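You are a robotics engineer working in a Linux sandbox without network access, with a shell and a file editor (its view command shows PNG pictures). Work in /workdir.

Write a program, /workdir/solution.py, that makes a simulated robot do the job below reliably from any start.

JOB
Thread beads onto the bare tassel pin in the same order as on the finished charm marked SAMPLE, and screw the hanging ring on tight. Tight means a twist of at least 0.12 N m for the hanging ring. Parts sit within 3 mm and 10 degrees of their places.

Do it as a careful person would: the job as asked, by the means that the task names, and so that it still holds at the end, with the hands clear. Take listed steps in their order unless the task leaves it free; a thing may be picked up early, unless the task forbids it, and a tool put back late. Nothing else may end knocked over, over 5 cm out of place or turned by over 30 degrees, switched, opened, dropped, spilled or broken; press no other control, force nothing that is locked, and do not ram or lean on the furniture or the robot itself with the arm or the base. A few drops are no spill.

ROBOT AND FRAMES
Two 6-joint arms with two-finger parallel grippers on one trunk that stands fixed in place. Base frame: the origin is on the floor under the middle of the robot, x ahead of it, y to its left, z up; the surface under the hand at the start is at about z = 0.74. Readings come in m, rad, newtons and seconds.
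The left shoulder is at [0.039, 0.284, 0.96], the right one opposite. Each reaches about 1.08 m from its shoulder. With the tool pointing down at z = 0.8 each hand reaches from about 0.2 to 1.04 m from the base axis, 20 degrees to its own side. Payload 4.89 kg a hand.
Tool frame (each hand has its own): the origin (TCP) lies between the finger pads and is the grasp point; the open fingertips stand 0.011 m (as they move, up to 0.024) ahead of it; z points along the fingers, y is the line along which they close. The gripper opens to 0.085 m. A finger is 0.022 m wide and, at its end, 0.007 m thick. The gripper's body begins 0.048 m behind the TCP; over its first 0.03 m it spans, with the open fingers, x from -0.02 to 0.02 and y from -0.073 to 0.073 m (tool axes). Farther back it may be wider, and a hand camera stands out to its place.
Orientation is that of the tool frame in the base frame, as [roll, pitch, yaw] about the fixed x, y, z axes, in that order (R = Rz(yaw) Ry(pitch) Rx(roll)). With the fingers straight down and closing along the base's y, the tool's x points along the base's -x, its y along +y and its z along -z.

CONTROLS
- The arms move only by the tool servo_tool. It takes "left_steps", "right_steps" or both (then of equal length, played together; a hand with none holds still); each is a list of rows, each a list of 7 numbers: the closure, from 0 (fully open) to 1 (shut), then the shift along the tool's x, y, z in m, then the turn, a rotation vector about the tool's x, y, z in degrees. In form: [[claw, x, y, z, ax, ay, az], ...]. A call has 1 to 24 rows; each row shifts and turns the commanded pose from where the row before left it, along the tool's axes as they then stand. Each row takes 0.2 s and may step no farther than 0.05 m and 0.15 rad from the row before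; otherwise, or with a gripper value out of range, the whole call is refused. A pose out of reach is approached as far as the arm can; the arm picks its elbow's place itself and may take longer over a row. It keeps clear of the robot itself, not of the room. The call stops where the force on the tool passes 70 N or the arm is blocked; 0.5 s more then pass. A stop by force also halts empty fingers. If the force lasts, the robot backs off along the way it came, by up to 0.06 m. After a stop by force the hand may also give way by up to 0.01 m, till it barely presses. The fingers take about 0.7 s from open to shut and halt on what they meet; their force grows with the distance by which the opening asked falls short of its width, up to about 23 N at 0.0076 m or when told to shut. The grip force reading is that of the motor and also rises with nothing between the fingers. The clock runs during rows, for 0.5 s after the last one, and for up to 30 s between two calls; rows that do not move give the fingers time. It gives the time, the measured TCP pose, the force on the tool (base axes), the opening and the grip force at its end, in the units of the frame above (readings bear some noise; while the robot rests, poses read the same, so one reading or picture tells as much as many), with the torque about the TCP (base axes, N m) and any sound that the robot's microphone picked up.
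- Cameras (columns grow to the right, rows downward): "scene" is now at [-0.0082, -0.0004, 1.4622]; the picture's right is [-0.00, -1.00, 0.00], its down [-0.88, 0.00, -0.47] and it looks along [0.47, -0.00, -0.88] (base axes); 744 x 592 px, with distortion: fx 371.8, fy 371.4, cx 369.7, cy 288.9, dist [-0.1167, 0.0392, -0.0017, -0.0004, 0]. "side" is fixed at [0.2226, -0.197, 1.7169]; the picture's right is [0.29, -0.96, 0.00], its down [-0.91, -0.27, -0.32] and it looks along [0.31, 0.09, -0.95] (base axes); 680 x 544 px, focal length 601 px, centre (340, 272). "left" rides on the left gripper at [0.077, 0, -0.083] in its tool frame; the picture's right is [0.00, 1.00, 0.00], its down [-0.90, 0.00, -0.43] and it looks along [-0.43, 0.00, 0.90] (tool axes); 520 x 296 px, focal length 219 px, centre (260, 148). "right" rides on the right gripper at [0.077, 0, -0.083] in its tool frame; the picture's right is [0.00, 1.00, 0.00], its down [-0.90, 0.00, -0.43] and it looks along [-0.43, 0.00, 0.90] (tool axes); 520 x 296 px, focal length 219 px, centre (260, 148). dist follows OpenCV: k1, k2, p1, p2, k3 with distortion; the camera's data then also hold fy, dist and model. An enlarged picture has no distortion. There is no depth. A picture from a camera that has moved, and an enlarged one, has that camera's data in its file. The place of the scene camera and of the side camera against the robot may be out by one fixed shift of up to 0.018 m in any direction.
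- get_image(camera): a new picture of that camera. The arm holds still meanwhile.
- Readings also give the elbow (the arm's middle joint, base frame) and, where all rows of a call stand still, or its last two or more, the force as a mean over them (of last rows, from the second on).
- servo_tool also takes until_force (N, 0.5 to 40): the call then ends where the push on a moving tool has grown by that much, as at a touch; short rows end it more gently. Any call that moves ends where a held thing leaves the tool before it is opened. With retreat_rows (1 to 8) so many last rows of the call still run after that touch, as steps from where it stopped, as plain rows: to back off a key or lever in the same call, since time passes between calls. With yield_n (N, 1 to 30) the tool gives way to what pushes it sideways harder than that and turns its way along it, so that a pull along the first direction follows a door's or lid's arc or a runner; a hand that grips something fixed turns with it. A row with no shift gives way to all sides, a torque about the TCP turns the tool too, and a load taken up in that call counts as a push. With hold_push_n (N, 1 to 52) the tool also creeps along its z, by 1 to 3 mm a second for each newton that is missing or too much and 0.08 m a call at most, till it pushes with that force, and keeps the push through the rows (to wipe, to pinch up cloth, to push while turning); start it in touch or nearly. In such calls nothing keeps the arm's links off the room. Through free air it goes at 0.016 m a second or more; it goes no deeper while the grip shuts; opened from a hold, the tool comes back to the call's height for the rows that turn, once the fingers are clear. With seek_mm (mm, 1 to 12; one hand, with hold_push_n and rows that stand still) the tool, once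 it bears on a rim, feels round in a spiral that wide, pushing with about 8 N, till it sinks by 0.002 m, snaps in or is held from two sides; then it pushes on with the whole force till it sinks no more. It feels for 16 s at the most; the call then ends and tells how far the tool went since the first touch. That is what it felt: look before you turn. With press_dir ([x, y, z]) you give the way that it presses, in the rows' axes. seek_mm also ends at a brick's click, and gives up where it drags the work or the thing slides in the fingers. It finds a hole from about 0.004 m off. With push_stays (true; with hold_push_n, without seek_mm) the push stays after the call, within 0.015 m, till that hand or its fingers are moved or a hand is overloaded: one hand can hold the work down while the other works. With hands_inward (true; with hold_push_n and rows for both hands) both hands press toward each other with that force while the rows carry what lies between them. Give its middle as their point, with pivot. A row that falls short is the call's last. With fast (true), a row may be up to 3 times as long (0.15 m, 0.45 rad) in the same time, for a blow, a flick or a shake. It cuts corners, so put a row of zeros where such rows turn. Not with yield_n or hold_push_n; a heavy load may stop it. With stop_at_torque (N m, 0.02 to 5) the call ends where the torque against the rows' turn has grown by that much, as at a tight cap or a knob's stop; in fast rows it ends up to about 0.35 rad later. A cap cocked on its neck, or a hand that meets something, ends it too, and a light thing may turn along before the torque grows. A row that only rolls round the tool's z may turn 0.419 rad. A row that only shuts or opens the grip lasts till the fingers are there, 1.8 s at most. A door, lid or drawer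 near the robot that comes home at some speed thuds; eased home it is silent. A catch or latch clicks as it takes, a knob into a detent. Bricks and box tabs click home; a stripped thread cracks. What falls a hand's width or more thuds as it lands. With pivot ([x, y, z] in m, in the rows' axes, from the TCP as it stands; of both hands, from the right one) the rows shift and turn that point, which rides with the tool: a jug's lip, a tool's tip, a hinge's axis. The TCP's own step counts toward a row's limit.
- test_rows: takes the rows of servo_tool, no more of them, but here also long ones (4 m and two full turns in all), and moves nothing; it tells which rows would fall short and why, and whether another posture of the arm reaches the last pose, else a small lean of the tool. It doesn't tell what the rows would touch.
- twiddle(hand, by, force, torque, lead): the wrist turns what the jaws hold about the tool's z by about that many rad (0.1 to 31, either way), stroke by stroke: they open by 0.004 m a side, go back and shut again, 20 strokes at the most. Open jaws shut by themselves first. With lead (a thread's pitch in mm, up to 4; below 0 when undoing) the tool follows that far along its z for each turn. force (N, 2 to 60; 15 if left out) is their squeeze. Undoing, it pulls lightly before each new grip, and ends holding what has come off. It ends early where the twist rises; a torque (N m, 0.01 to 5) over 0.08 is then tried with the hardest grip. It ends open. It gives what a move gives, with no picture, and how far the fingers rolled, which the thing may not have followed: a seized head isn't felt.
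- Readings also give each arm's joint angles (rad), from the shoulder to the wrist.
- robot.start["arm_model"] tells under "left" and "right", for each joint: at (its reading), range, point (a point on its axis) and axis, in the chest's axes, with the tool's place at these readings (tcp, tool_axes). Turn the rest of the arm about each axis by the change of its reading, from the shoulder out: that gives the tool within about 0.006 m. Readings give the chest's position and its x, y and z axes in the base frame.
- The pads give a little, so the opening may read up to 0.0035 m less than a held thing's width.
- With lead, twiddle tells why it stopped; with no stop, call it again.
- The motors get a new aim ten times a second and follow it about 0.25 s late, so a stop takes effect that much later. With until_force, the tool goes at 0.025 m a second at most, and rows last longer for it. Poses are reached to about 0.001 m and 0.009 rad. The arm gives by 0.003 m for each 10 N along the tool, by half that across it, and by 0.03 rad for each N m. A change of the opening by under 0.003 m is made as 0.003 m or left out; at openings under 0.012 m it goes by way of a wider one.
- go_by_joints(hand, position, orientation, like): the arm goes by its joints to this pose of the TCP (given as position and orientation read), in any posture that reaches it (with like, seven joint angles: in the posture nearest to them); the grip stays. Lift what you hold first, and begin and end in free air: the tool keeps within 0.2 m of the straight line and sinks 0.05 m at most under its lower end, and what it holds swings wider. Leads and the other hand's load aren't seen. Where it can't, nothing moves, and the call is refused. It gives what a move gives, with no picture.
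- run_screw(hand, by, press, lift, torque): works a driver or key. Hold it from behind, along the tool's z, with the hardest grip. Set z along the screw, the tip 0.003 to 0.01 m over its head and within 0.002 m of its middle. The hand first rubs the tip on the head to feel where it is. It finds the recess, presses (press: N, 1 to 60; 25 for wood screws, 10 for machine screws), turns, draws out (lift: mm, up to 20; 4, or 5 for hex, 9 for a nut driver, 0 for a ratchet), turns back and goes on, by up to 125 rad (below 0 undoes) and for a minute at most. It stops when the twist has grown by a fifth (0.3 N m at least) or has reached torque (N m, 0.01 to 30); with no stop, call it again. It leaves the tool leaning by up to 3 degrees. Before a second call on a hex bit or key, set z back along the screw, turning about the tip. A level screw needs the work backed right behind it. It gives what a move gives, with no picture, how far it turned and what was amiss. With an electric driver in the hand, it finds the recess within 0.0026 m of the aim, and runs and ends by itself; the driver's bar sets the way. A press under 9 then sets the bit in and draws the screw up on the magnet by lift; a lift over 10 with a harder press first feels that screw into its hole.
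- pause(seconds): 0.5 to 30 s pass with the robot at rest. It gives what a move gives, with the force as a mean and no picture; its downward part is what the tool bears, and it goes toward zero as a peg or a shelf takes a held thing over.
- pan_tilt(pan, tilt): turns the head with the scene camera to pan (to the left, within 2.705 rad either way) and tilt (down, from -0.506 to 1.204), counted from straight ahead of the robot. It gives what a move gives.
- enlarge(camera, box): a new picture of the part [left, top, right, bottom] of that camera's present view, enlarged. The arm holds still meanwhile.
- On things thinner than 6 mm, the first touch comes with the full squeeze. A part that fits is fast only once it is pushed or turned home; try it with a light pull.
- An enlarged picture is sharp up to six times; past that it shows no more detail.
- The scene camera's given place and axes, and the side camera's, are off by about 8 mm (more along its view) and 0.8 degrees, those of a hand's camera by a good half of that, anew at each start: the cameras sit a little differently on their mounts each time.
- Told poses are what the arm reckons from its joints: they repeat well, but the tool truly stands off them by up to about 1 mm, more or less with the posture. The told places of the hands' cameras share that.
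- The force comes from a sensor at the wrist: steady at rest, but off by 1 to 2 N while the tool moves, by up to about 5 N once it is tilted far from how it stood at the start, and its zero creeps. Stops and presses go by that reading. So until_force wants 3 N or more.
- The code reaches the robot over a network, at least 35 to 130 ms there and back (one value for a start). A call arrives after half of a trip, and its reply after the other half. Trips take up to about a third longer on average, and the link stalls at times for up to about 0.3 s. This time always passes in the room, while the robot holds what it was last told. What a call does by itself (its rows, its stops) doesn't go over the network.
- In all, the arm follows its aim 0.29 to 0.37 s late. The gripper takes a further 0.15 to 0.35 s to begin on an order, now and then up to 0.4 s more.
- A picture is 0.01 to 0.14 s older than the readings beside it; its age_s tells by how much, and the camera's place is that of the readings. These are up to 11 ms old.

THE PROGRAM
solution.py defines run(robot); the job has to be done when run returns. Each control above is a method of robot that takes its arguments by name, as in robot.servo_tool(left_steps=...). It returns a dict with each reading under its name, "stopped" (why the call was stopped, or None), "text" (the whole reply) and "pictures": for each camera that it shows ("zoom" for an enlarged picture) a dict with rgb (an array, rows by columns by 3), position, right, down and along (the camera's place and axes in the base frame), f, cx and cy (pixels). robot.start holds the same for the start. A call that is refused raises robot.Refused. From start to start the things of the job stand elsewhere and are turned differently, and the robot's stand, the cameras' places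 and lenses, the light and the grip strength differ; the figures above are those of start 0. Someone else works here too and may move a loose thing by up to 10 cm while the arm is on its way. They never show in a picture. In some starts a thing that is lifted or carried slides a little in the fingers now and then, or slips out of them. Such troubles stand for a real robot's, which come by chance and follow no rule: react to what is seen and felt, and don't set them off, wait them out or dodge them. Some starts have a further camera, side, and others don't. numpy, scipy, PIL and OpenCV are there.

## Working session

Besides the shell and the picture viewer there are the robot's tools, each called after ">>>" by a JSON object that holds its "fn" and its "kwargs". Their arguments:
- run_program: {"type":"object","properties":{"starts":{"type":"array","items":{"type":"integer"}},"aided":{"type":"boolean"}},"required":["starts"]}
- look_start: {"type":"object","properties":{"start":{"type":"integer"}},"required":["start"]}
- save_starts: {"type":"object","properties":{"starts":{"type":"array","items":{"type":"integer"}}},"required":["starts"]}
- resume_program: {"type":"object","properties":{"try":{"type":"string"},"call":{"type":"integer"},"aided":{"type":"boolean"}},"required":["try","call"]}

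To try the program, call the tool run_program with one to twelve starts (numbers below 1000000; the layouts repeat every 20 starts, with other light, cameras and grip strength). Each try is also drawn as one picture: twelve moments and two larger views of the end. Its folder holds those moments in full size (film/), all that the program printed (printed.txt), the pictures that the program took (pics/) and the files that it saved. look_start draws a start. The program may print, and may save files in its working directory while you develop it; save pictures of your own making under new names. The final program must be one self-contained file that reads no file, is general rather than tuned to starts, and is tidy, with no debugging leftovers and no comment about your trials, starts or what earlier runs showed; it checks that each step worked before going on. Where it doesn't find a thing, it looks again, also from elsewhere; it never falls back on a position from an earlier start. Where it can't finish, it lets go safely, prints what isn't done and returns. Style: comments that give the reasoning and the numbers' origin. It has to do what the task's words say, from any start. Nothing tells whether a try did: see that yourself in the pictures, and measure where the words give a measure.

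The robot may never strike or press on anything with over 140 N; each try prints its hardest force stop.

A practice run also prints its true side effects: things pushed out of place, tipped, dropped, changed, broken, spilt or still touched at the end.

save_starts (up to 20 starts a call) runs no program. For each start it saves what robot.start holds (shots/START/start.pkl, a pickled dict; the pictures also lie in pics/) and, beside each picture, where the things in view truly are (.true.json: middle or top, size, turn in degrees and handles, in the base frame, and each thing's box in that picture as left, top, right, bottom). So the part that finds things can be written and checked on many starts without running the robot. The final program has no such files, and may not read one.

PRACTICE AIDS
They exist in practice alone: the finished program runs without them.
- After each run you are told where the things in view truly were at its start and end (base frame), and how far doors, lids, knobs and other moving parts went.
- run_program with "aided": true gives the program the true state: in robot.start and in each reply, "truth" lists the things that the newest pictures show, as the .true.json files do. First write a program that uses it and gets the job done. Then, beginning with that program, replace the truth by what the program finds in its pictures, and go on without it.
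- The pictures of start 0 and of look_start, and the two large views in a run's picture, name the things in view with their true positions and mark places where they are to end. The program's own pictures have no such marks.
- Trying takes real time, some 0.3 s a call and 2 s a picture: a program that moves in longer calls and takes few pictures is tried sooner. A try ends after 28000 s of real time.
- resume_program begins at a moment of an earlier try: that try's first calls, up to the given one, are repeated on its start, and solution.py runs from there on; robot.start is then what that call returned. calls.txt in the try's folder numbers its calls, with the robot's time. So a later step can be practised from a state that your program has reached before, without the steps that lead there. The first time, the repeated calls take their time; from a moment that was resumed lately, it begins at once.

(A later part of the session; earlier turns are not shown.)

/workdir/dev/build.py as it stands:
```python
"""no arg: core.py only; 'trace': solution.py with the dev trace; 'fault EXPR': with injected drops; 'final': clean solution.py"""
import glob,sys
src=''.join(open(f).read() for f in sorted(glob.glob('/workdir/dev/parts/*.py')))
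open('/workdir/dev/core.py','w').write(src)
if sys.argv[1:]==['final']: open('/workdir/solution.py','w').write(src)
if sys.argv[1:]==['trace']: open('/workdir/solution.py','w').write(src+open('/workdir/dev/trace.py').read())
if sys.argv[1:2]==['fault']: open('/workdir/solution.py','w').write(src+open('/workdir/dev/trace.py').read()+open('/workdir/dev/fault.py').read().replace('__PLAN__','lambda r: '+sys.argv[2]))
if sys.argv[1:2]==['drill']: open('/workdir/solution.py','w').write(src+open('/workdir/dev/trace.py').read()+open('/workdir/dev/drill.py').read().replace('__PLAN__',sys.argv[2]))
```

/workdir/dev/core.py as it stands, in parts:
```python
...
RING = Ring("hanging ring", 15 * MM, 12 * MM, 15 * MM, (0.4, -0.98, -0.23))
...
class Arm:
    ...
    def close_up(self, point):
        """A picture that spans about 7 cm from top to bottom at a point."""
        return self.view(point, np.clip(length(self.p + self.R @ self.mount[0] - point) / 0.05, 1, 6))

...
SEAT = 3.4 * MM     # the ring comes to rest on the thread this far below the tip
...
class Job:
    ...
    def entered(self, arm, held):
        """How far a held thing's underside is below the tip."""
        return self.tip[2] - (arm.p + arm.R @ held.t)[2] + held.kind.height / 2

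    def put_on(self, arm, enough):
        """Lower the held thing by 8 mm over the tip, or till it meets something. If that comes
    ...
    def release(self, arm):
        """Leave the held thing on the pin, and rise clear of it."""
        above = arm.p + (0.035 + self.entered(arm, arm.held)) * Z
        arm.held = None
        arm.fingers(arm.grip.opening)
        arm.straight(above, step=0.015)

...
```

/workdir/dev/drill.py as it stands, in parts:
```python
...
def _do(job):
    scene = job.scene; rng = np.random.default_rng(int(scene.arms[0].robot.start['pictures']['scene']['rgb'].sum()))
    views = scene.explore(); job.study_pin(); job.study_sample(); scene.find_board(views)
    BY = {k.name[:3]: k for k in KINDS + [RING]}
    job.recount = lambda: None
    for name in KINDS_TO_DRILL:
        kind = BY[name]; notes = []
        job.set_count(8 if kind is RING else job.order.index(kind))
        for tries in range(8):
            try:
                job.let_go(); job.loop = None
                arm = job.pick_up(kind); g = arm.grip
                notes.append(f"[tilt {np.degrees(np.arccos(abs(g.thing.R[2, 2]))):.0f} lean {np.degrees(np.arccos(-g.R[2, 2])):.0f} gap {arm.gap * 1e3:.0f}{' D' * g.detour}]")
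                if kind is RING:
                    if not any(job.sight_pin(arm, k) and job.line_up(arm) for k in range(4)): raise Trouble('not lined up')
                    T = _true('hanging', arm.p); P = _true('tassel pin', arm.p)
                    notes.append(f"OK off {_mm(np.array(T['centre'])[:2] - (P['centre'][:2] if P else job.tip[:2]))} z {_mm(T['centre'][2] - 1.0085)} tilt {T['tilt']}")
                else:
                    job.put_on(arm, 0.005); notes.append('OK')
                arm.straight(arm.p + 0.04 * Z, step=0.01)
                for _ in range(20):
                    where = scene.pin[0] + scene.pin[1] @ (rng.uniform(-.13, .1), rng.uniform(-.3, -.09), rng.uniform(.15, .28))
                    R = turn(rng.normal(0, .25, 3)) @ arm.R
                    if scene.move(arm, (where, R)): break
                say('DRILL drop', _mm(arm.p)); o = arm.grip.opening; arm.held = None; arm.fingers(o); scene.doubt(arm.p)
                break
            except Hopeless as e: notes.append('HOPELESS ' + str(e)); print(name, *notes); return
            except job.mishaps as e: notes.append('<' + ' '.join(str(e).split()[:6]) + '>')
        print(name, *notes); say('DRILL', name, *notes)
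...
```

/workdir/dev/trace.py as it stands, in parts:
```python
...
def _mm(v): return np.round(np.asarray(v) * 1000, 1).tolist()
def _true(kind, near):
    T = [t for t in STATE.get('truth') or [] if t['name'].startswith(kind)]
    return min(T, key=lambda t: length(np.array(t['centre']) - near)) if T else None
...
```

```bash
cd /workdir; cat dev/trace.py; python - <<'E'
s=open('/workdir/dev/drill.py').read()
s=s.replace("kind = BY[name]; notes = []","kind = BY[name.lower()]; notes = []")
s=s.replace("""                if kind is RING:
""","""                if name == 'HAN':
                    n0 = STATE['n']; job.put_on(arm, SEAT / 2); notes.append(f'entered {job.entered(arm, arm.held) * 1e3:.1f} calls {STATE["n"] - n0}')
                    job.release(arm); arm.close_up(job.tip); T = _true('hanging', arm.p)
                    print(name, *notes, 'END', T and (_mm(np.array(T['centre']) - job.tip), T['tilt'])); return
                if kind is RING:
""",1)
open('/workdir/dev/drill.py','w').write(s)
E
```

```text
# ================================================================ DEV TRACE
import pickle, time
np.set_printoptions(precision=1, suppress=True, linewidth=200)
LOG = []; STATE = {}
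def _mm(v): return np.round(np.asarray(v) * 1000, 1).tolist()
def _true(kind, near):
    T = [t for t in STATE.get('truth') or [] if t['name'].startswith(kind)]
    return min(T, key=lambda t: length(np.array(t['centre']) - near)) if T else None
def _err(thing, t=None, R=None):
    t = thing.t if t is None else t; R = thing.R if R is None else R
    T = _true(thing.kind.name, t)
    s = f"tilt {np.degrees(np.arccos(min(1, abs(R[2, 2])))):.0f}"
    if not T: return s
    c = t + R[:, 2] * (0.0112 if thing.kind is RING else 0)
    return s + f"/{T.get('tilt')} err {_mm(c - T['centre'])}"
def say(*a):
    LOG.append(dict(tag='say', text=' '.join(map(str, a)), n=STATE['n']))
    open('trace.txt', 'a').write(f"[{STATE['n']} t={STATE.get('time', 0):.0f}] " + ' '.join(map(str, a)) + '\n')
class Spy:
    def __init__(self, robot): self._r = robot; self.start = robot.start; self.Refused = robot.Refused
    def __getattr__(self, name):
        def call(**kw):
            r = getattr(self._r, name)(**kw); STATE['n'] += 1
            if r.get('truth'): STATE['truth'] = r['truth']
            if 'time_s' in r: STATE['time'] = r['time_s']
            if r.get('stopped'): say('STOP', r['stopped'][:110])
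            for l in r['text'].splitlines():
                if 'sound' in l.lower() or 'heard' in l.lower(): say('SOUND', l[:120])
            return r
        return call
def wrap(owner, name, after):
    f = getattr(owner, name) if not isinstance(owner, dict) else owner[name]
    def g(*a, **k):
        try: r = f(*a, **k)
        except Trouble as e:
            if not getattr(e, 'said', 0): say('TROUBLE in', name, repr(e)); e.said = 1
            raise
        after(r, *a, **k); return r
    owner.__setitem__(name, g) if isinstance(owner, dict) else setattr(owner, name, g)
def _view(v, arm, point, zoom):
    LOG.append(dict(tag='view', n=STATE['n'], rgb=cv2.imencode('.png', v.rgb)[1].ravel(), f=v.f, cx=v.centre[0] + .5, cy=v.centre[1] + .5, eye=v.eye, axes=v.axes,
                    hand=arm.name, p=arm.p, R=arm.R, gap=arm.gap, point=point, truth=STATE.get('truth')))
def _drawn(tag, kind, t, R, score, **kw): LOG.append(dict(tag=tag, n=STATE['n'], kind=kind, t=t, R=R, score=score, **kw))
wrap(Arm, 'view', _view)
wrap(Arm, 'calibrate', lambda r, a: say('calibrate', a.name, r, _mm(a.mount[0] - CAMERA[0])))
wrap(Arm, 'able', lambda r, a, p: r or say('UNABLE', a.name, a.posture(p[0][-1], p[1][-1]).round(2).tolist()))
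wrap(Arm, 'route', lambda r, a, b, g: r or say('NO ROUTE', a.name, _mm(a.p), _mm(g[0])))
G = globals()
wrap(G, 'identify', lambda r, v, p, fl, k=None: (say('identify', r and r.kind.name, _mm(p), r and _err(r)), r and _drawn('thing', r.kind.name, r.t, r.R, 0)))
wrap(G, 'settle', lambda r, v, o, *a: say('settle', o.__name__, _mm(r[0]), round(r[2], 2)))
wrap(G, 'find_tip', lambda r, v, g, b, w: (say('tip', _mm(r[0]), 'moved', _mm(r[0] - g)[:2], round(r[1], 2), (_true('tassel pin', g) or {}).get('tilt')), _drawn('tip', None, r[0], np.eye(3), r[1], bare=b)))
wrap(G, 'find_held', lambda r, v, h, g, w: (say('held', h.kind.name, _mm(r[0].t), 'moved', _mm(r[0].t - h.t), 'turned', Rotation.from_matrix(r[0].R @ h.R.T).as_rotvec(degrees=True), round(r[1], 2)), _drawn('held', h.kind.name, r[0].t, r[0].R, r[1], t0=h.t, R0=h.R, way=w)))
wrap(G, 'read_stack', lambda r, v, f: say('stack', [k.name[:5] for k in r]))
wrap(Job, 'inspect', lambda r, a, w: STATE.get('truth') and say('   inspect', r, _err(a.held, a.p + a.R @ a.held.t, a.R @ a.held.R))); Job.inspect = staticmethod(Job.inspect)
wrap(Job, 'reach_for', lambda r, j, k: say('== grip', k.name, r.arm.name, 'lean', round(np.degrees(np.arccos(-r.R[2, 2]))), 'way', round(r.way[2], 2), 'open', _mm(r.opening - r.widths[1]), _mm(in_hand(r.thing, r.p, r.R).t), r.arm.posture(r.p, r.R).round(1).tolist()))
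wrap(Job, 'entered', lambda r, j, a, h: say('entered', _mm(r), 'F', a.force))
wrap(Job, 'set_down', lambda r, j, a: say('set down', _mm(a.p)))
wrap(Job, 'line_up', lambda r, j, a: r or say('NOT LINED UP'))
wrap(Job, 'sight_pin', lambda r, j, a, k: r or say('PIN NOT SIGHTED'))
wrap(Arm, 'fingers', lambda r, a, o: say('fingers', _mm(o), _mm(a.gap), 'z', _mm(a.p[2]), 'F', a.force, 'Tz', round(a.torque[2], 2)))
for _n in ('thread_bead', 'pick_up', 'screw', 'seat_ring', 'let_go', 'put_on'): wrap(Job, _n, lambda *a: None)
wrap(Arm, 'follow', lambda r, a, p, **k: k.get('spin') == 0.135 and say('   twist', r, 'z', _mm(a.p[2]), 'F', a.force, 'Tz', round(a.torque[2], 2), (_true('hanging', a.p) or {}).get('foot_top_z')))
_run = run
def run(robot):
    STATE.update(n=0, truth=robot.start.get('truth')); LOG.clear(); t0 = time.time()
    try: _run(Spy(robot))
    finally:
        pickle.dump(LOG, open('log.pkl', 'wb')); print('calls', STATE['n'], 'pics', sum(q['tag'] == 'view' for q in LOG), 'real', round(time.time() - t0), 'sim', round(STATE.get('time', 0)))
```

```bash
cd /workdir; python dev/build.py drill "['han','HAN']"
```

```text
(no output)
```

>>> {"fn": "run_program", "kwargs": {"starts": [120,121,122,123,124,126,127,128,130,131,132,133], "aided": true}}

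```text
start 120: the program ran to its end; ended at 426 s after 261 calls; force stops 0; side effects: charm pin tipped; picture: runs/029_start120/film.png
truly, at the start (base frame, m): gold spacer bead middle [0.332, 0.024, 0.744], turned 106.0 degrees; red barrel bead middle [0.232, -0.222, 0.749], turned 159.0 degrees; long amber bead middle [0.344, -0.104, 0.755], turned -123.0 degrees; black disc bead middle [0.294, -0.096, 0.744], turned 155.0 degrees; rose quartz bead middle [0.243, -0.102, 0.75], turned -45.0 degrees; white disc bead middle [0.557, -0.137, 0.744], turned -44.0 degrees; green jade bead middle [0.432, 0.132, 0.747], turned -100.0 degrees; gold spacer bead middle [0.49, -0.181, 0.744], turned -105.0 degrees; hanging ring middle [0.322, -0.162, 0.757], turned 96.0 degrees; finished charm middle [0.498, 0.06, 0.885], turned -90.0 degrees; purple amethyst bead middle [0.396, -0.366, 0.756], turned 90.0 degrees; tassel pin middle [0.438, -0.11, 0.871], turned -90.0 degrees; bead board middle [0.398, -0.305, 0.743], turned -90.0 degrees; blue barrel bead middle [0.334, -0.302, 0.755], turned 90.0 degrees; rubber band tin middle [0.473, 0.29, 0.761], turned -93.0 degrees; paper clip box middle [0.378, 0.29, 0.76], turned -86.0 degrees
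truly, at the end (base frame, m): gold spacer bead middle [0.332, 0.024, 0.744], turned 106.0 degrees; red barrel bead middle [0.232, -0.222, 0.749], turned 159.0 degrees; long amber bead middle [0.352, -0.086, 0.755], turned -128.0 degrees; black disc bead middle [0.294, -0.096, 0.744], turned 154.0 degrees; rose quartz bead middle [0.243, -0.102, 0.75], turned -45.0 degrees; white disc bead middle [0.557, -0.137, 0.744], turned -44.0 degrees; green jade bead middle [0.432, 0.132, 0.747], turned -100.0 degrees; gold spacer bead middle [0.49, -0.181, 0.744], turned -105.0 degrees; hanging ring middle [0.303, -0.091, 0.751], turned 51.0 degrees
The sample, from the bottom: gold spacer, red barrel, long amber, black disc, rose quartz, white disc, green jade, gold spacer
han [tilt 0 lean 0 gap 15] OK off [0.0, 0.0] z -0.5 tilt 1
HAN <no grip reaches the hanging ring> <no grip reaches the hanging ring> <no grip reaches the hanging ring> <no grip reaches the hanging ring> [tilt 76 lean 40 gap 18] <the right arm fell short> <the right arm fell short> <the hanging ring was not seen> <the hanging ring was not seen>
Not done: putting the ring on; screwing the ring tight.
calls 261 pics 126 real 662 sim 426

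start 121: the program ran to its end; ended at 118 s after 105 calls; force stops 0; side effects: none; picture: runs/029_start121/film.png
truly, at the start (base frame, m): gold spacer bead middle [0.488, -0.288, 0.744], turned -83.0 degrees; red barrel bead middle [0.503, -0.236, 0.749], turned 68.0 degrees; long amber bead middle [0.592, -0.397, 0.755], turned 22.0 degrees; black disc bead middle [0.601, -0.098, 0.744], turned -92.0 degrees; rose quartz bead middle [0.748, 0.002, 0.75], turned 92.0 degrees; white disc bead middle [0.759, -0.061, 0.744], turned -18.0 degrees; green jade bead middle [0.648, 0.049, 0.747], turned -152.0 degrees; gold spacer bead middle [0.56, -0.084, 0.744], turned 160.0 degrees; hanging ring middle [0.688, -0.396, 0.757], turned -29.0 degrees; finished charm middle [0.748, 0.11, 0.885], turned -90.0 degrees; tassel pin middle [0.688, -0.06, 0.871], turned -90.0 degrees; blue barrel bead middle [0.584, -0.252, 0.755], turned 90.0 degrees; purple amethyst bead middle [0.646, -0.315, 0.756], turned 90.0 degrees; staple box middle [0.533, 0.34, 0.759], turned -95.0 degrees; bead board middle [0.648, -0.255, 0.743], turned -90.0 degrees; paper clip box middle [0.628, 0.34, 0.76], turned -86.0 degrees
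truly, at the end (base frame, m): gold spacer bead middle [0.488, -0.288, 0.744], turned -83.0 degrees; red barrel bead middle [0.503, -0.236, 0.749], turned 68.0 degrees; long amber bead middle [0.592, -0.397, 0.755], turned 22.0 degrees; black disc bead middle [0.601, -0.098, 0.744], turned -92.0 degrees; rose quartz bead middle [0.748, 0.002, 0.75], turned 92.0 degrees; white disc bead middle [0.759, -0.061, 0.744], turned -18.0 degrees; green jade bead middle [0.648, 0.049, 0.747], turned -152.0 degrees; gold spacer bead middle [0.56, -0.084, 0.744], turned 160.0 degrees; hanging ring middle [0.688, -0.06, 0.991], turned 165.0 degrees
The sample, from the bottom: gold spacer, red barrel, long amber, black disc, rose quartz, white disc, green jade, gold spacer
han [tilt 0 lean 10 gap 15] OK off [0.0, 0.0] z 0.5 tilt 1
HAN [tilt 74 lean 20 gap 18] entered 3.5 calls 7 END ([0.0, -0.6, 14.0], 0)
Not done: putting the ring on; screwing the ring tight.
calls 105 pics 50 real 201 sim 118

start 122: the program ran to its end; ended at 175 s after 142 calls; force stops 0; side effects: none; picture: runs/029_start122/film.png
truly, at the start (base frame, m): gold spacer bead middle [0.625, 0.035, 0.744], turned -53.0 degrees; red barrel bead middle [0.436, -0.201, 0.749], turned -178.0 degrees; long amber bead middle [0.766, -0.349, 0.755], turned -77.0 degrees; black disc bead middle [0.485, -0.369, 0.744], turned -38.0 degrees; rose quartz bead middle [0.592, -0.144, 0.756], turned 175.0 degrees; white disc bead middle [0.707, -0.426, 0.744], turned 124.0 degrees; green jade bead middle [0.453, 0.104, 0.747], turned -121.0 degrees; gold spacer bead middle [0.547, -0.02, 0.744], turned -1.0 degrees; hanging ring middle [0.472, -0.087, 0.757], turned 2.0 degrees; finished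 charm middle [0.698, 0.11, 0.885], turned -90.0 degrees; purple amethyst bead middle [0.625, -0.292, 0.756], turned 87.0 degrees; blue barrel bead middle [0.566, -0.226, 0.755], turned 87.0 degrees; bead board middle [0.63, -0.232, 0.743], turned -93.0 degrees; tassel pin middle [0.638, -0.06, 0.871], turned -90.0 degrees; paper clip box middle [0.578, 0.34, 0.76], turned -86.0 degrees; staple box middle [0.483, 0.34, 0.759], turned -95.0 degrees
truly, at the end (base frame, m): gold spacer bead middle [0.625, 0.035, 0.744], turned -53.0 degrees; red barrel bead middle [0.436, -0.201, 0.749], turned -178.0 degrees; long amber bead middle [0.766, -0.349, 0.755], turned -77.0 degrees; black disc bead middle [0.485, -0.369, 0.744], turned -38.0 degrees; rose quartz bead middle [0.593, -0.144, 0.756], turned 175.0 degrees; white disc bead middle [0.707, -0.426, 0.744], turned 124.0 degrees; green jade bead middle [0.453, 0.104, 0.747], turned -121.0 degrees; gold spacer bead middle [0.547, -0.02, 0.744], turned -1.0 degrees; hanging ring middle [0.638, -0.06, 0.991], turned 137.0 degrees
The sample, from the bottom: gold spacer, red barrel, long amber, black disc, rose quartz, white disc, green jade, gold spacer
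han [tilt 0 lean 0 gap 15] OK off [0.0, 0.0] z 0.5 tilt 1
HAN [tilt 77 lean 40 gap 19] <the hanging ring could not be> [tilt 77 lean 40 gap 18] entered 6.8 calls 35 END ([-1.0, -0.1, 14.0], 0)
Not done: putting the ring on; screwing the ring tight.
calls 142 pics 55 real 269 sim 175

start 123: the program ran to its end; ended at 630 s after 497 calls; force stops 0; side effects: none; picture: runs/029_start123/film.png
truly, at the start (base frame, m): gold spacer bead middle [0.966, -0.012, 0.744], turned -39.0 degrees; red barrel bead middle [0.813, 0.05, 0.749], turned -55.0 degrees; long amber bead middle [0.723, 0.246, 0.755], turned -135.0 degrees; black disc bead middle [1.034, 0.236, 0.75], turned 146.0 degrees; rose quartz bead middle [0.766, 0.146, 0.75], turned 53.0 degrees; white disc bead middle [0.664, 0.356, 0.744], turned -162.0 degrees; green jade bead middle [0.717, 0.31, 0.747], turned 119.0 degrees; gold spacer bead middle [0.654, 0.274, 0.744], turned 55.0 degrees; hanging ring middle [0.871, 0.085, 0.757], turned -14.0 degrees; finished charm middle [0.734, 0.465, 0.885], turned -45.0 degrees; paper clip box middle [0.486, 0.543, 0.76], turned -41.0 degrees; staple box middle [0.419, 0.476, 0.759], turned -50.0 degrees; rubber band tin middle [0.554, 0.61, 0.761], turned -48.0 degrees; tassel pin middle [0.812, 0.303, 0.871], turned -45.0 degrees; mini stapler middle [0.395, 0.635, 0.763], turned -51.0 degrees; blank card box middle [0.327, 0.568, 0.76], turned -42.0 degrees
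truly, at the end (base frame, m): gold spacer bead middle [0.966, -0.012, 0.744], turned -39.0 degrees; red barrel bead middle [0.813, 0.05, 0.749], turned -55.0 degrees; long amber bead middle [0.723, 0.246, 0.755], turned -135.0 degrees; black disc bead middle [1.034, 0.236, 0.75], turned 146.0 degrees; rose quartz bead middle [0.766, 0.146, 0.75], turned 53.0 degrees; white disc bead middle [0.664, 0.356, 0.744], turned -162.0 degrees; green jade bead middle [0.717, 0.31, 0.747], turned 119.0 degrees; gold spacer bead middle [0.654, 0.274, 0.744], turned 55.0 degrees; hanging ring middle [0.822, 0.388, 0.986], turned -153.0 degrees
The sample, from the bottom: gold spacer, red barrel, long amber, black disc, rose quartz, white disc, green jade, gold spacer
han [tilt 0 lean 0 gap 15] OK off [0.0, 0.0] z -0.5 tilt 1
HAN [tilt 76 lean 7 gap 15 D] <the hanging ring could not be> [tilt 76 lean 40 gap 18] <the hanging ring could not be> <the left arm was stopped: stopped> HOPELESS no hanging ring was found on the desk
Not done: putting the ring on; screwing the ring tight.
calls 497 pics 254 real 735 sim 630

start 124: the program ran to its end; ended at 183 s after 138 calls; force stops 0; side effects: none; picture: runs/029_start124/film.png
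truly, at the start (base frame, m): gold spacer bead middle [0.64, -0.245, 0.75], turned 11.0 degrees; red barrel bead middle [0.525, -0.399, 0.749], turned -15.0 degrees; long amber bead middle [0.625, 0.024, 0.755], turned -156.0 degrees; black disc bead middle [0.698, -0.16, 0.748], turned 92.0 degrees; rose quartz bead middle [0.765, -0.162, 0.75], turned -173.0 degrees; white disc bead middle [0.497, -0.273, 0.748], turned -87.0 degrees; green jade bead middle [0.487, -0.008, 0.747], turned -179.0 degrees; gold spacer bead middle [0.742, -0.039, 0.744], turned -9.0 degrees; hanging ring middle [0.538, 0.113, 0.757], turned 65.0 degrees; finished charm middle [0.748, 0.11, 0.885], turned -90.0 degrees; blue barrel bead middle [0.534, -0.256, 0.755], turned 92.0 degrees; purple amethyst bead middle [0.598, -0.317, 0.756], turned 92.0 degrees; staple box middle [0.533, 0.34, 0.759], turned -95.0 degrees; bead board middle [0.598, -0.256, 0.743], turned -88.0 degrees; paper clip box middle [0.628, 0.34, 0.76], turned -86.0 degrees; tassel pin middle [0.688, -0.06, 0.871], turned -90.0 degrees
truly, at the end (base frame, m): gold spacer bead middle [0.64, -0.245, 0.75], turned 11.0 degrees; red barrel bead middle [0.525, -0.399, 0.749], turned -15.0 degrees; long amber bead middle [0.625, 0.024, 0.755], turned -156.0 degrees; black disc bead middle [0.698, -0.16, 0.748], turned 92.0 degrees; rose quartz bead middle [0.765, -0.162, 0.75], turned -173.0 degrees; white disc bead middle [0.497, -0.273, 0.748], turned -87.0 degrees; green jade bead middle [0.487, -0.008, 0.747], turned -179.0 degrees; gold spacer bead middle [0.742, -0.039, 0.744], turned -9.0 degrees; hanging ring middle [0.688, -0.059, 0.991], turned 2.0 degrees
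The sample, from the bottom: gold spacer, red barrel, long amber, black disc, rose quartz, white disc, green jade, gold spacer
han [tilt 0 lean 0 gap 15] OK off [0.0, 1.0] z 0.5 tilt 0
HAN [tilt 77 lean 40 gap 19] <the right arm was stopped: stopped> <the hanging ring was not seen> <the hanging ring was not seen> [tilt 72 lean 47 gap 15] entered 3.9 calls 8 END ([-0.5, 1.9, 14.0], 0)
Not done: putting the ring on; screwing the ring tight.
calls 138 pics 60 real 299 sim 182

start 126: the program ran to its end; ended at 133 s after 109 calls; force stops 0; side effects: none; picture: runs/029_start126/film.png
truly, at the start (base frame, m): gold spacer bead middle [0.299, -0.209, 0.744], turned -152.0 degrees; red barrel bead middle [0.621, -0.038, 0.749], turned 161.0 degrees; long amber bead middle [0.527, -0.425, 0.755], turned 88.0 degrees; black disc bead middle [0.585, -0.302, 0.744], turned -118.0 degrees; rose quartz bead middle [0.302, -0.104, 0.75], turned -165.0 degrees; white disc bead middle [0.412, -0.066, 0.744], turned 166.0 degrees; green jade bead middle [0.648, -0.091, 0.747], turned -80.0 degrees; gold spacer bead middle [0.394, 0.008, 0.744], turned 82.0 degrees; hanging ring middle [0.412, -0.386, 0.757], turned 172.0 degrees; finished charm middle [0.548, 0.11, 0.885], turned -90.0 degrees; tassel pin middle [0.488, -0.06, 0.871], turned -90.0 degrees; purple amethyst bead middle [0.446, -0.315, 0.756], turned 90.0 degrees; blue barrel bead middle [0.384, -0.252, 0.755], turned 90.0 degrees; bead board middle [0.448, -0.255, 0.743], turned -90.0 degrees
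truly, at the end (base frame, m): gold spacer bead middle [0.299, -0.209, 0.744], turned -152.0 degrees; red barrel bead middle [0.621, -0.038, 0.749], turned 161.0 degrees; long amber bead middle [0.527, -0.425, 0.755], turned 88.0 degrees; black disc bead middle [0.585, -0.302, 0.744], turned -118.0 degrees; rose quartz bead middle [0.302, -0.104, 0.75], turned -165.0 degrees; white disc bead middle [0.412, -0.066, 0.744], turned 166.0 degrees; green jade bead middle [0.648, -0.091, 0.747], turned -80.0 degrees; gold spacer bead middle [0.394, 0.008, 0.744], turned 82.0 degrees; hanging ring middle [0.488, -0.06, 0.991], turned -61.0 degrees
The sample, from the bottom: gold spacer, red barrel, long amber, black disc, rose quartz, white disc, green jade, gold spacer
han [tilt 0 lean 0 gap 15] OK off [0.0, 0.0] z 0.5 tilt 0
HAN [tilt 76 lean 20 gap 18] entered 4.3 calls 8 END ([-0.6, -1.1, 14.0], 0)
Not done: putting the ring on; screwing the ring tight.
calls 109 pics 54 real 238 sim 133

start 127: the program ran to its end; ended at 177 s after 130 calls; force stops 0; side effects: none; picture: runs/029_start127/film.png
truly, at the start (base frame, m): gold spacer bead middle [0.619, 0.001, 0.744], turned -43.0 degrees; red barrel bead middle [0.678, -0.145, 0.75], turned -174.0 degrees; long amber bead middle [0.806, -0.174, 0.755], turned 20.0 degrees; black disc bead middle [0.652, 0.05, 0.744], turned -10.0 degrees; rose quartz bead middle [0.629, -0.245, 0.756], turned -123.0 degrees; white disc bead middle [0.601, -0.174, 0.75], turned -29.0 degrees; green jade bead middle [0.556, 0.114, 0.747], turned 135.0 degrees; gold spacer bead middle [0.538, 0.008, 0.744], turned -145.0 degrees; hanging ring middle [0.609, -0.093, 0.757], turned 149.0 degrees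; finished charm middle [0.748, 0.11, 0.885], turned -90.0 degrees; blue barrel bead middle [0.549, -0.25, 0.755], turned 88.0 degrees; purple amethyst bead middle [0.609, -0.315, 0.756], turned 88.0 degrees; tassel pin middle [0.688, -0.06, 0.871], turned -90.0 degrees; bead board middle [0.613, -0.254, 0.743], turned -92.0 degrees; staple box middle [0.533, 0.34, 0.759], turned -95.0 degrees; paper clip box middle [0.628, 0.34, 0.76], turned -86.0 degrees
truly, at the end (base frame, m): gold spacer bead middle [0.619, 0.001, 0.744], turned -43.0 degrees; red barrel bead middle [0.678, -0.145, 0.75], turned -174.0 degrees; long amber bead middle [0.806, -0.174, 0.755], turned 20.0 degrees; black disc bead middle [0.652, 0.05, 0.744], turned -10.0 degrees; rose quartz bead middle [0.629, -0.245, 0.756], turned -123.0 degrees; white disc bead middle [0.601, -0.174, 0.75], turned -29.0 degrees; green jade bead middle [0.556, 0.114, 0.747], turned 135.0 degrees; gold spacer bead middle [0.538, 0.008, 0.744], turned -145.0 degrees; hanging ring middle [0.81, 0.043, 0.746], turned -99.0 degrees
The sample, from the bottom: gold spacer, red barrel, long amber, black disc, rose quartz, white disc, green jade, gold spacer
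han [tilt 0 lean 0 gap 15] OK off [0.0, 0.0] z 0.5 tilt 1
HAN [tilt 75 lean 10 gap 15 D] <the hanging ring could not be> <the fingers got no proper hold> [tilt 75 lean 20 gap 18] entered 2.2 calls 8 END ([117.9, 99.9, -231.0], 104)
Not done: putting the ring on; screwing the ring tight.
calls 130 pics 53 real 262 sim 177

start 128: the program ran to its end; ended at 165 s after 122 calls; force stops 0; side effects: none; picture: runs/029_start128/film.png
truly, at the start (base frame, m): gold spacer bead middle [0.597, -0.058, 0.744], turned -10.0 degrees; red barrel bead middle [0.649, -0.17, 0.749], turned -48.0 degrees; long amber bead middle [0.456, 0.004, 0.752], turned -91.0 degrees; black disc bead middle [0.524, -0.189, 0.75], turned -35.0 degrees; rose quartz bead middle [0.422, -0.391, 0.75], turned -4.0 degrees; white disc bead middle [0.575, -0.382, 0.744], turned -23.0 degrees; green jade bead middle [0.353, 0.103, 0.747], turned -14.0 degrees; gold spacer bead middle [0.573, -0.01, 0.744], turned 145.0 degrees; hanging ring middle [0.42, 0.038, 0.757], turned 13.0 degrees; finished charm middle [0.548, 0.11, 0.885], turned -90.0 degrees; tassel pin middle [0.488, -0.06, 0.871], turned -90.0 degrees; rubber band tin middle [0.523, 0.34, 0.761], turned -93.0 degrees; paper clip box middle [0.428, 0.34, 0.76], turned -86.0 degrees; purple amethyst bead middle [0.439, -0.299, 0.756], turned 89.0 degrees; bead board middle [0.443, -0.239, 0.743], turned -91.0 degrees; staple box middle [0.333, 0.34, 0.759], turned -95.0 degrees
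truly, at the end (base frame, m): gold spacer bead middle [0.597, -0.058, 0.744], turned -10.0 degrees; red barrel bead middle [0.649, -0.17, 0.749], turned -48.0 degrees; long amber bead middle [0.456, 0.004, 0.752], turned -91.0 degrees; black disc bead middle [0.524, -0.189, 0.75], turned -35.0 degrees; rose quartz bead middle [0.422, -0.391, 0.75], turned -4.0 degrees; white disc bead middle [0.575, -0.382, 0.744], turned -23.0 degrees; green jade bead middle [0.353, 0.103, 0.747], turned -14.0 degrees; gold spacer bead middle [0.573, -0.01, 0.744], turned 145.0 degrees; hanging ring middle [0.488, -0.06, 0.991], turned 86.0 degrees
The sample, from the bottom: gold spacer, red barrel, long amber, black disc, rose quartz, white disc, green jade, gold spacer
han [tilt 0 lean 0 gap 15] OK off [-1.0, 1.0] z -0.5 tilt 1
HAN [tilt 75 lean 20 gap 15 D] <the hanging ring could not be> [tilt 77 lean 40 gap 18] entered 2.1 calls 8 END ([-0.6, 0.4, 14.0], 0)
Not done: putting the ring on; screwing the ring tight.
calls 122 pics 51 real 262 sim 165

start 130: the program ran to its end; ended at 245 s after 189 calls; force stops 0; side effects: none; picture: runs/029_start130/film.png
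truly, at the start (base frame, m): gold spacer bead middle [0.509, -0.424, 0.744], turned -58.0 degrees; red barrel bead middle [0.674, -0.252, 0.75], turned 70.0 degrees; long amber bead middle [0.45, -0.108, 0.755], turned 112.0 degrees; black disc bead middle [0.447, 0.064, 0.744], turned 61.0 degrees; rose quartz bead middle [0.74, -0.332, 0.75], turned 27.0 degrees; white disc bead middle [0.399, -0.208, 0.744], turned -38.0 degrees; green jade bead middle [0.577, 0.089, 0.747], turned -42.0 degrees; gold spacer bead middle [0.696, -0.099, 0.744], turned -164.0 degrees; hanging ring middle [0.666, -0.008, 0.757], turned 79.0 degrees; finished charm middle [0.648, 0.11, 0.885], turned -90.0 degrees; tassel pin middle [0.588, -0.06, 0.871], turned -90.0 degrees; purple amethyst bead middle [0.557, -0.323, 0.756], turned 90.0 degrees; blue barrel bead middle [0.495, -0.26, 0.755], turned 90.0 degrees; bead board middle [0.559, -0.263, 0.743], turned -90.0 degrees; paper clip box middle [0.528, 0.34, 0.76], turned -86.0 degrees; rubber band tin middle [0.623, 0.34, 0.761], turned -93.0 degrees
truly, at the end (base frame, m): gold spacer bead middle [0.509, -0.424, 0.744], turned -58.0 degrees; red barrel bead middle [0.674, -0.252, 0.75], turned 70.0 degrees; long amber bead middle [0.45, -0.108, 0.755], turned 112.0 degrees; black disc bead middle [0.447, 0.064, 0.744], turned 61.0 degrees; rose quartz bead middle [0.74, -0.332, 0.75], turned 27.0 degrees; white disc bead middle [0.399, -0.208, 0.744], turned -38.0 degrees; green jade bead middle [0.577, 0.089, 0.747], turned -42.0 degrees; gold spacer bead middle [0.696, -0.099, 0.744], turned -164.0 degrees; hanging ring middle [0.588, -0.06, 0.991], turned -131.0 degrees
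The sample, from the bottom: gold spacer, red barrel, long amber, black disc, rose quartz, white disc, green jade, gold spacer
han [tilt 0 lean 10 gap 15] OK off [1.0, 0.0] z -0.5 tilt 1
HAN <the hanging ring was not seen> [tilt 75 lean 10 gap 15 D] <the hanging ring could not be> [tilt 76 lean 13 gap 18] entered 4.0 calls 8 END ([0.5, -0.1, 14.0], 0)
Not done: putting the ring on; screwing the ring tight.
calls 189 pics 92 real 368 sim 245

start 131: the program ran to its end; ended at 476 s after 418 calls; force stops 0; side effects: charm pin tipped; picture: runs/029_start131/film.png
truly, at the start (base frame, m): gold spacer bead middle [0.406, -0.051, 0.744], turned -75.0 degrees; red barrel bead middle [0.566, -0.178, 0.755], turned 161.0 degrees; long amber bead middle [0.507, -0.434, 0.755], turned 113.0 degrees; black disc bead middle [0.646, -0.12, 0.744], turned -40.0 degrees; rose quartz bead middle [0.392, -0.443, 0.75], turned 166.0 degrees; white disc bead middle [0.627, -0.054, 0.744], turned -154.0 degrees; green jade bead middle [0.439, 0.002, 0.747], turned -115.0 degrees; gold spacer bead middle [0.43, 0.165, 0.744], turned 95.0 degrees; hanging ring middle [0.555, -0.244, 0.763], turned 158.0 degrees; finished charm middle [0.598, 0.11, 0.885], turned -90.0 degrees; tassel pin middle [0.538, -0.06, 0.871], turned -90.0 degrees; purple amethyst bead middle [0.496, -0.315, 0.756], turned 90.0 degrees; blue barrel bead middle [0.434, -0.252, 0.755], turned 90.0 degrees; bead board middle [0.498, -0.255, 0.743], turned -90.0 degrees
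truly, at the end (base frame, m): gold spacer bead middle [0.406, -0.051, 0.744], turned -75.0 degrees; red barrel bead middle [0.566, -0.178, 0.755], turned 161.0 degrees; long amber bead middle [0.507, -0.434, 0.755], turned 113.0 degrees; black disc bead middle [0.646, -0.12, 0.744], turned -40.0 degrees; rose quartz bead middle [0.392, -0.443, 0.75], turned 166.0 degrees; white disc bead middle [0.627, -0.054, 0.744], turned -154.0 degrees; green jade bead middle [0.48, 0.01, 0.747], turned -94.0 degrees; gold spacer bead middle [0.43, 0.165, 0.744], turned 95.0 degrees; hanging ring middle [0.521, -0.266, 0.755], turned 171.0 degrees
The sample, from the bottom: gold spacer, red barrel, long amber, black disc, rose quartz, white disc, green jade, gold spacer
han [tilt 0 lean 0 gap 15] OK off [0.0, 0.0] z 0.5 tilt 2
HAN [tilt 77 lean 40 gap 18] <the hanging ring could not be> [tilt 81 lean 40 gap 15] <the right arm was stopped: stopped> <the hanging ring was not seen> [tilt 86 lean 3 gap 15] <the left arm fell short> <the left arm fell short> <the hanging ring was not seen> <the hanging ring was not seen> <the hanging ring was not seen>
Not done: putting the ring on; screwing the ring tight.
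calls 418 pics 216 real 594 sim 476

start 132: the program ran to its end; ended at 130 s after 125 calls; force stops 0; side effects: none; picture: runs/029_start132/film.png
truly, at the start (base frame, m): gold spacer bead middle [0.777, 0.187, 0.744], turned 37.0 degrees; red barrel bead middle [0.707, 0.39, 0.749], turned -79.0 degrees; long amber bead middle [0.93, -0.07, 0.755], turned 124.0 degrees; black disc bead middle [0.952, 0.331, 0.744], turned -97.0 degrees; rose quartz bead middle [0.87, 0.388, 0.75], turned 52.0 degrees; white disc bead middle [0.76, 0.131, 0.744], turned -94.0 degrees; green jade bead middle [0.836, 0.221, 0.747], turned 52.0 degrees; gold spacer bead middle [0.588, 0.263, 0.744], turned -142.0 degrees; hanging ring middle [0.609, 0.325, 0.757], turned -25.0 degrees; finished charm middle [0.734, 0.465, 0.885], turned -45.0 degrees; tassel pin middle [0.812, 0.303, 0.871], turned -45.0 degrees; rubber band tin middle [0.554, 0.61, 0.761], turned -48.0 degrees; paper clip box middle [0.486, 0.543, 0.76], turned -41.0 degrees; staple box middle [0.419, 0.476, 0.759], turned -50.0 degrees
truly, at the end (base frame, m): gold spacer bead middle [0.777, 0.187, 0.744], turned 37.0 degrees; red barrel bead middle [0.707, 0.39, 0.749], turned -79.0 degrees; long amber bead middle [0.93, -0.07, 0.755], turned 124.0 degrees; black disc bead middle [0.952, 0.331, 0.744], turned -97.0 degrees; rose quartz bead middle [0.87, 0.388, 0.75], turned 52.0 degrees; white disc bead middle [0.76, 0.131, 0.744], turned -94.0 degrees; green jade bead middle [0.836, 0.221, 0.747], turned 52.0 degrees; gold spacer bead middle [0.588, 0.263, 0.744], turned -142.0 degrees; hanging ring middle [0.811, 0.303, 0.991], turned 1.0 degrees
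The sample, from the bottom: gold spacer, red barrel, long amber, black disc, rose quartz, white disc, green jade, gold spacer
han [tilt 0 lean 0 gap 15] OK off [0.0, 0.0] z 0.5 tilt 1
HAN [tilt 0 lean 10 gap 15] entered 3.4 calls 7 END ([-0.1, 0.2, 14.0], 0)
Not done: putting the ring on; screwing the ring tight.
calls 125 pics 64 real 251 sim 130

start 133: the program ran to its end; ended at 103 s after 91 calls; force stops 0; side effects: none; picture: runs/029_start133/film.png
truly, at the start (base frame, m): gold spacer bead middle [0.512, -0.447, 0.744], turned 81.0 degrees; red barrel bead middle [0.323, -0.199, 0.755], turned -78.0 degrees; long amber bead middle [0.507, -0.408, 0.755], turned -91.0 degrees; black disc bead middle [0.383, -0.052, 0.744], turned -16.0 degrees; rose quartz bead middle [0.574, -0.051, 0.75], turned -106.0 degrees; white disc bead middle [0.555, -0.237, 0.744], turned -137.0 degrees; green jade bead middle [0.274, -0.081, 0.747], turned 133.0 degrees; gold spacer bead middle [0.399, 0.118, 0.744], turned 180.0 degrees; hanging ring middle [0.609, -0.142, 0.757], turned 160.0 degrees; finished charm middle [0.548, 0.11, 0.885], turned -90.0 degrees; tassel pin middle [0.488, -0.06, 0.871], turned -90.0 degrees; purple amethyst bead middle [0.419, -0.315, 0.756], turned 92.0 degrees; blue barrel bead middle [0.354, -0.254, 0.755], turned 92.0 degrees; bead board middle [0.418, -0.255, 0.743], turned -88.0 degrees
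truly, at the end (base frame, m): gold spacer bead middle [0.512, -0.447, 0.744], turned 81.0 degrees; red barrel bead middle [0.323, -0.199, 0.755], turned -78.0 degrees; long amber bead middle [0.507, -0.408, 0.755], turned -91.0 degrees; black disc bead middle [0.383, -0.052, 0.744], turned -16.0 degrees; rose quartz bead middle [0.574, -0.051, 0.75], turned -106.0 degrees; white disc bead middle [0.555, -0.237, 0.744], turned -137.0 degrees; green jade bead middle [0.274, -0.081, 0.747], turned 133.0 degrees; gold spacer bead middle [0.399, 0.118, 0.744], turned 180.0 degrees; hanging ring middle [0.488, -0.059, 0.991], turned 23.0 degrees
The sample, from the bottom: gold spacer, red barrel, long amber, black disc, rose quartz, white disc, green jade, gold spacer
han [tilt 0 lean 0 gap 15] OK off [1.0, 0.0] z 0.5 tilt 1
HAN [tilt 77 lean 40 gap 18] entered 2.8 calls 7 END ([0.3, -0.0, 14.0], 0)
Not done: putting the ring on; screwing the ring tight.
calls 91 pics 43 real 188 sim 103
```

```bash
cd /workdir/runs; for s in 120 131; do echo "=== $s"; sed -n '/DRILL drop/,$p' 029_start$s/trace.txt | grep -v "identify\|NO ROUTE" | cut -c1-210 | head -90; done
```

```text
=== 120
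[59 t=58] DRILL drop [432.7, -373.8, 911.9]
[60 t=59] SOUND heard: thud
[60 t=59] fingers 27.0 26.7 z 911.9 F [ 0.1  0.9 -0.4] Tz 0.01
[60 t=59] DRILL han [tilt 0 lean 0 gap 15] OK off [0.0, 0.0] z -0.5 tilt 1
[64 t=61] TROUBLE in reach_for Trouble('no grip reaches the hanging ring where it lay')
[69 t=68] TROUBLE in reach_for Trouble('no grip reaches the hanging ring where it lay')
[75 t=106] fingers 0 0.0 z 1075.2 F [-0.2  0.5 -1.1] Tz 0.01
[79 t=116] STOP stopped in row 16 (right hand): the force on the tool changed by as much as was asked; the commanded pose now 
[86 t=123] TROUBLE in reach_for Trouble('no grip reaches the hanging ring where it lay')
[91 t=129] TROUBLE in reach_for Trouble('no grip reaches the hanging ring where it lay')
[96 t=134] fingers 0 0.0 z 1074.3 F [-0.6  0.3 -0.8] Tz 0.0
[100 t=176] STOP stopped in row 19 (right hand): the force on the tool changed by as much as was asked; the commanded pose now 
[108 t=186] fingers 33.0 32.8 z 1075.4 F [-0.2  0.   0.2] Tz -0.04
[112 t=189] == grip hanging ring right lean 40 way 0.77 open 12.0 [-1.6, -0.0, 25.0] [0.2, 0.5, 2.1, -0.5, -0.6, 2.3]
[112 t=189] fingers 33.0 32.8 z 807.1 F [-1.2  0.  -1.5] Tz 0.12
[117 t=200] fingers 0 17.5 z 771.4 F [-1.   0.9 -1.1] Tz 0.15
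[118 t=200] held hanging ring [-0.8, -0.4, 22.6] moved [1.6, 0.4, -1.3] turned [-1.2  4.1  0.8] 0.64
[118 t=200]    inspect True tilt 80/100 err [2.0, 2.5, 0.6]
[122 t=208] tip [438.6, -109.9, 977.0] moved [-0.1, 0.5] 0.66 0
[125 t=209] held hanging ring [-0.7, 0.0, 22.5] moved [0.1, 0.5, -0.1] turned [-1.3  0.4  0.5] 0.58
[125 t=209]    inspect True tilt 1/1 err [1.5, -1.8, 2.3]
[126 t=213] STOP stopped in row 13 (right hand): the force on the tool changed by as much as was asked; the commanded pose now 
[126 t=213] entered 0.1 F [-1.   0.   3.4]
[130 t=225] TROUBLE in follow Trouble('the right arm fell short')
[131 t=226] fingers 0 2.7 z 1030.6 F [-2.6 -0.3 22.5] Tz 0.23
[133 t=261] TROUBLE in follow Trouble('the right arm fell short')
[134 t=262] fingers 0 2.7 z 1017.9 F [-0.1 -0.3 -1.4] Tz 0.04
[144 t=279] STOP stopped in row 11 (right hand): the force on the tool changed by as much as was asked; the commanded pose now 
[145 t=280] fingers 33.0 32.8 z 774.0 F [-0.6 -0.4 -0.1] Tz 0.15
[146 t=282] set down [327.2, -119.8, 818.7]
[146 t=282] fingers 33.0 32.8 z 818.7 F [-0.4 -0.8 -1.1] Tz 0.15
[150 t=284] TROUBLE in reach_for Trouble('the hanging ring was not seen where it had been')
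[255 t=407] fingers 33.0 32.8 z 1057.2 F [ 0.1 -0.1 -0.7] Tz 0.04
[259 t=419] TROUBLE in reach_for Trouble('the hanging ring was not seen where it had been')
[259 t=419] DRILL HAN <no grip reaches the hanging ring> <no grip reaches the hanging ring> <no grip reaches the hanging ring> <no grip reaches the hanging ring> [tilt 76 lean 40 gap 18] <the right arm fell sho
=== 131
[58 t=54] DRILL drop [502.1, -280.9, 975.9]
[59 t=55] SOUND heard: thud
[59 t=55] fingers 27.0 27.2 z 975.9 F [-0.3  0.7 -0.2] Tz 0.04
[59 t=55] DRILL han [tilt 0 lean 0 gap 15] OK off [0.0, 0.0] z 0.5 tilt 2
[66 t=62] fingers 33.0 33.1 z 1064.3 F [ 0.2 -0.1 -1.1] Tz -0.01
[70 t=66] == grip hanging ring right lean 40 way 1.0 open 12.0 [-1.6, 0.0, 25.2] [-0.1, 0.7, 2.5, 0.7, 0.2, -0.2]
[70 t=66] fingers 33.0 33.7 z 818.1 F [-0.9 -1.6 -1.2] Tz 0.12
[75 t=77] fingers 0 18.4 z 771.3 F [-0.8 -0.7  1.3] Tz 0.16
[76 t=77] held hanging ring [-2.1, 0.4, 23.9] moved [0.9, 0.8, -0.7] turned [-1.   1.5 -0.5] 0.54
[76 t=77]    inspect True tilt 79/102 err [-1.6, -0.1, 0.2]
[80 t=85] tip [538.4, -59.0, 977.0] moved [0.6, 0.9] 0.79 0
[83 t=87] held hanging ring [-2.1, 0.6, 23.9] moved [0.0, 0.2, -0.0] turned [-0.4 -0.2  0.1] 0.57
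[83 t=87]    inspect True tilt 0/1 err [0.3, -1.6, 2.1]
[84 t=91] STOP stopped in row 13 (right hand): the force on the tool changed by as much as was asked; the commanded pose now 
[84 t=91] entered 0.8 F [-2.  -2.   3.6]
[88 t=94] tip [539.4, -58.7, 977.0] moved [1.0, 0.2] 0.0 4
[92 t=106] tip [535.9, -62.0, 977.0] moved [-2.6, -3.1] 0.46 13
[95 t=108] held hanging ring [6.2, 0.4, 18.8] moved [7.8, -0.2, -4.2] turned [-15.3 -10.2   5.8] 0.67
[95 t=108]    inspect True tilt 11/12 err [-1.9, -0.0, 2.8]
[98 t=110] held hanging ring [6.6, 0.4, 18.7] moved [0.4, 0.0, -0.1] turned [ 0.5 -2.6  0.7] 0.79
[98 t=110]    inspect True tilt 3/9 err [-3.2, -1.1, 3.8]
[99 t=112] STOP stopped in row 6 (right hand): the force on the tool changed by as much as was asked; the commanded pose now l
[99 t=112] entered -10.3 F [-2.4 -2.8 -0.7]
[100 t=114] PIN NOT SIGHTED
[100 t=114] PIN NOT SIGHTED
[100 t=114] TROUBLE in put_on Trouble('the hanging ring could not be put over the tip as it was held')
[101 t=115] fingers 0 14.8 z 1020.5 F [-2.  -3.  -1.9] Tz 0.38
[101 t=115] entered -32.3 F [-2.  -3.  -1.9]
[112 t=140] STOP stopped in row 12 (right hand): the force on the tool changed by as much as was asked; the commanded pose now 
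[113 t=141] fingers 33.0 32.4 z 774.8 F [-1.  -1.7  2.6] Tz -0.08
[114 t=143] set down [437.4, -93.0, 820.2]
[114 t=143] fingers 33.0 32.4 z 820.2 F [-1.2 -1.7  2. ] Tz -0.08
[119 t=144] == grip hanging ring right lean 40 way 0.77 open 12.0 [-1.3, -0.0, 25.3] [0.1, 0.5, 2.5, 0.2, 0.7, -1.3]
[119 t=144] fingers 33.0 32.4 z 802.5 F [-1.2 -1.4  1.7] Tz -0.08
[124 t=158] fingers 0 14.8 z 765.7 F [-1.5 -2.2  4.7] Tz -0.1
[125 t=158] held hanging ring [-1.4, -0.1, 23.8] moved [0.7, -0.1, -0.6] turned [12.7  4.9 -7.8] 0.6
[125 t=158]    inspect True tilt 86/92 err [-0.1, 0.7, -0.5]
[129 t=167] STOP stopped in row 2 (right hand): the held thing left the tool; the commanded pose is now the measured one
[129 t=167] TROUBLE in follow Trouble('the right arm was stopped: stopped in row 2 (right hand): the held thing left the tool; the commanded pose is now the measured one')
[129 t=167] fingers 0 0.0 z 1025.3 F [-2.  -1.8  2.2] Tz -0.25
[130 t=169] SOUND heard: thud
[130 t=169] fingers 33.0 32.8 z 1025.3 F [-1.7 -1.8  2.2] Tz -0.22
[135 t=171] fingers 33.0 32.8 z 1063.9 F [-0.5 -0.9  1. ] Tz 0.0
[140 t=178] TROUBLE in reach_for Trouble('the hanging ring was not seen where it had been')
[147 t=194] fingers 33.0 32.8 z 1369.5 F [-0.5 -0.9  0.2] Tz 0.02
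[153 t=202] == grip hanging ring left lean 3 way 1.0 open 7.0 [8.5, -0.7, 18.2] [-0.6, 0.6, 1.9, -0.1, -0.0, -0.4]
[154 t=207] fingers 28.0 27.5 z 811.3 F [ 0.7  0.1 -0.7] Tz 0.01
[158 t=214] fingers 0 14.8 z 765.4 F [-1.1 -1.   0.1] Tz 0.01
[159 t=214] held hanging ring [9.0, -0.4, 17.7] moved [0.7, -0.2, 0.0] turned [-14.3  -6.1   1.4] 0.55
[159 t=214]    inspect True tilt 87/88 err [-0.5, -0.2, 0.8]
[162 t=222] TROUBLE in follow Trouble('the left arm fell short')
[163 t=223] fingers 0 2.9 z 1029.1 F [-3.8 -1.5 16.8] Tz 0.39
[164 t=224] SOUND heard: thud
[164 t=224] fingers 28.0 28.1 z 1029.4 F [-4.1 -0.6  0.5] Tz 0.41
[164 t=224] entered -35.9 F [-4.1 -0.6  0.5]
[167 t=231] TROUBLE in follow Trouble('the left arm fell short')
[178 t=241] fingers 33.0 32.8 z 1074.6 F [-0.9  0.4  0.3] Tz 0.03
[185 t=248] TROUBLE in reach_for Trouble('the hanging ring was not seen where it had been')
[398 t=440] fingers 33.0 32.8 z 1060.2 F [-0.4 -0.2  0.6] Tz 0.01
[402 t=447] TROUBLE in reach_for Trouble('the hanging ring was not seen where it had been')
[410 t=453] fingers 33.0 32.8 z 1063.4 F [-0.2 -1.  -1.2] Tz 0.03
[416 t=467] TROUBLE in reach_for Trouble('the hanging ring was not seen where it had been')
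[416 t=467] DRILL HAN [tilt 77 lean 40 gap 18] <the hanging ring could not be> [tilt 81 lean 40 gap 15] <the right arm was stopped: stopped> <the hanging ring was not seen> [tilt 86 lean 3 gap 15] <the left arm
```

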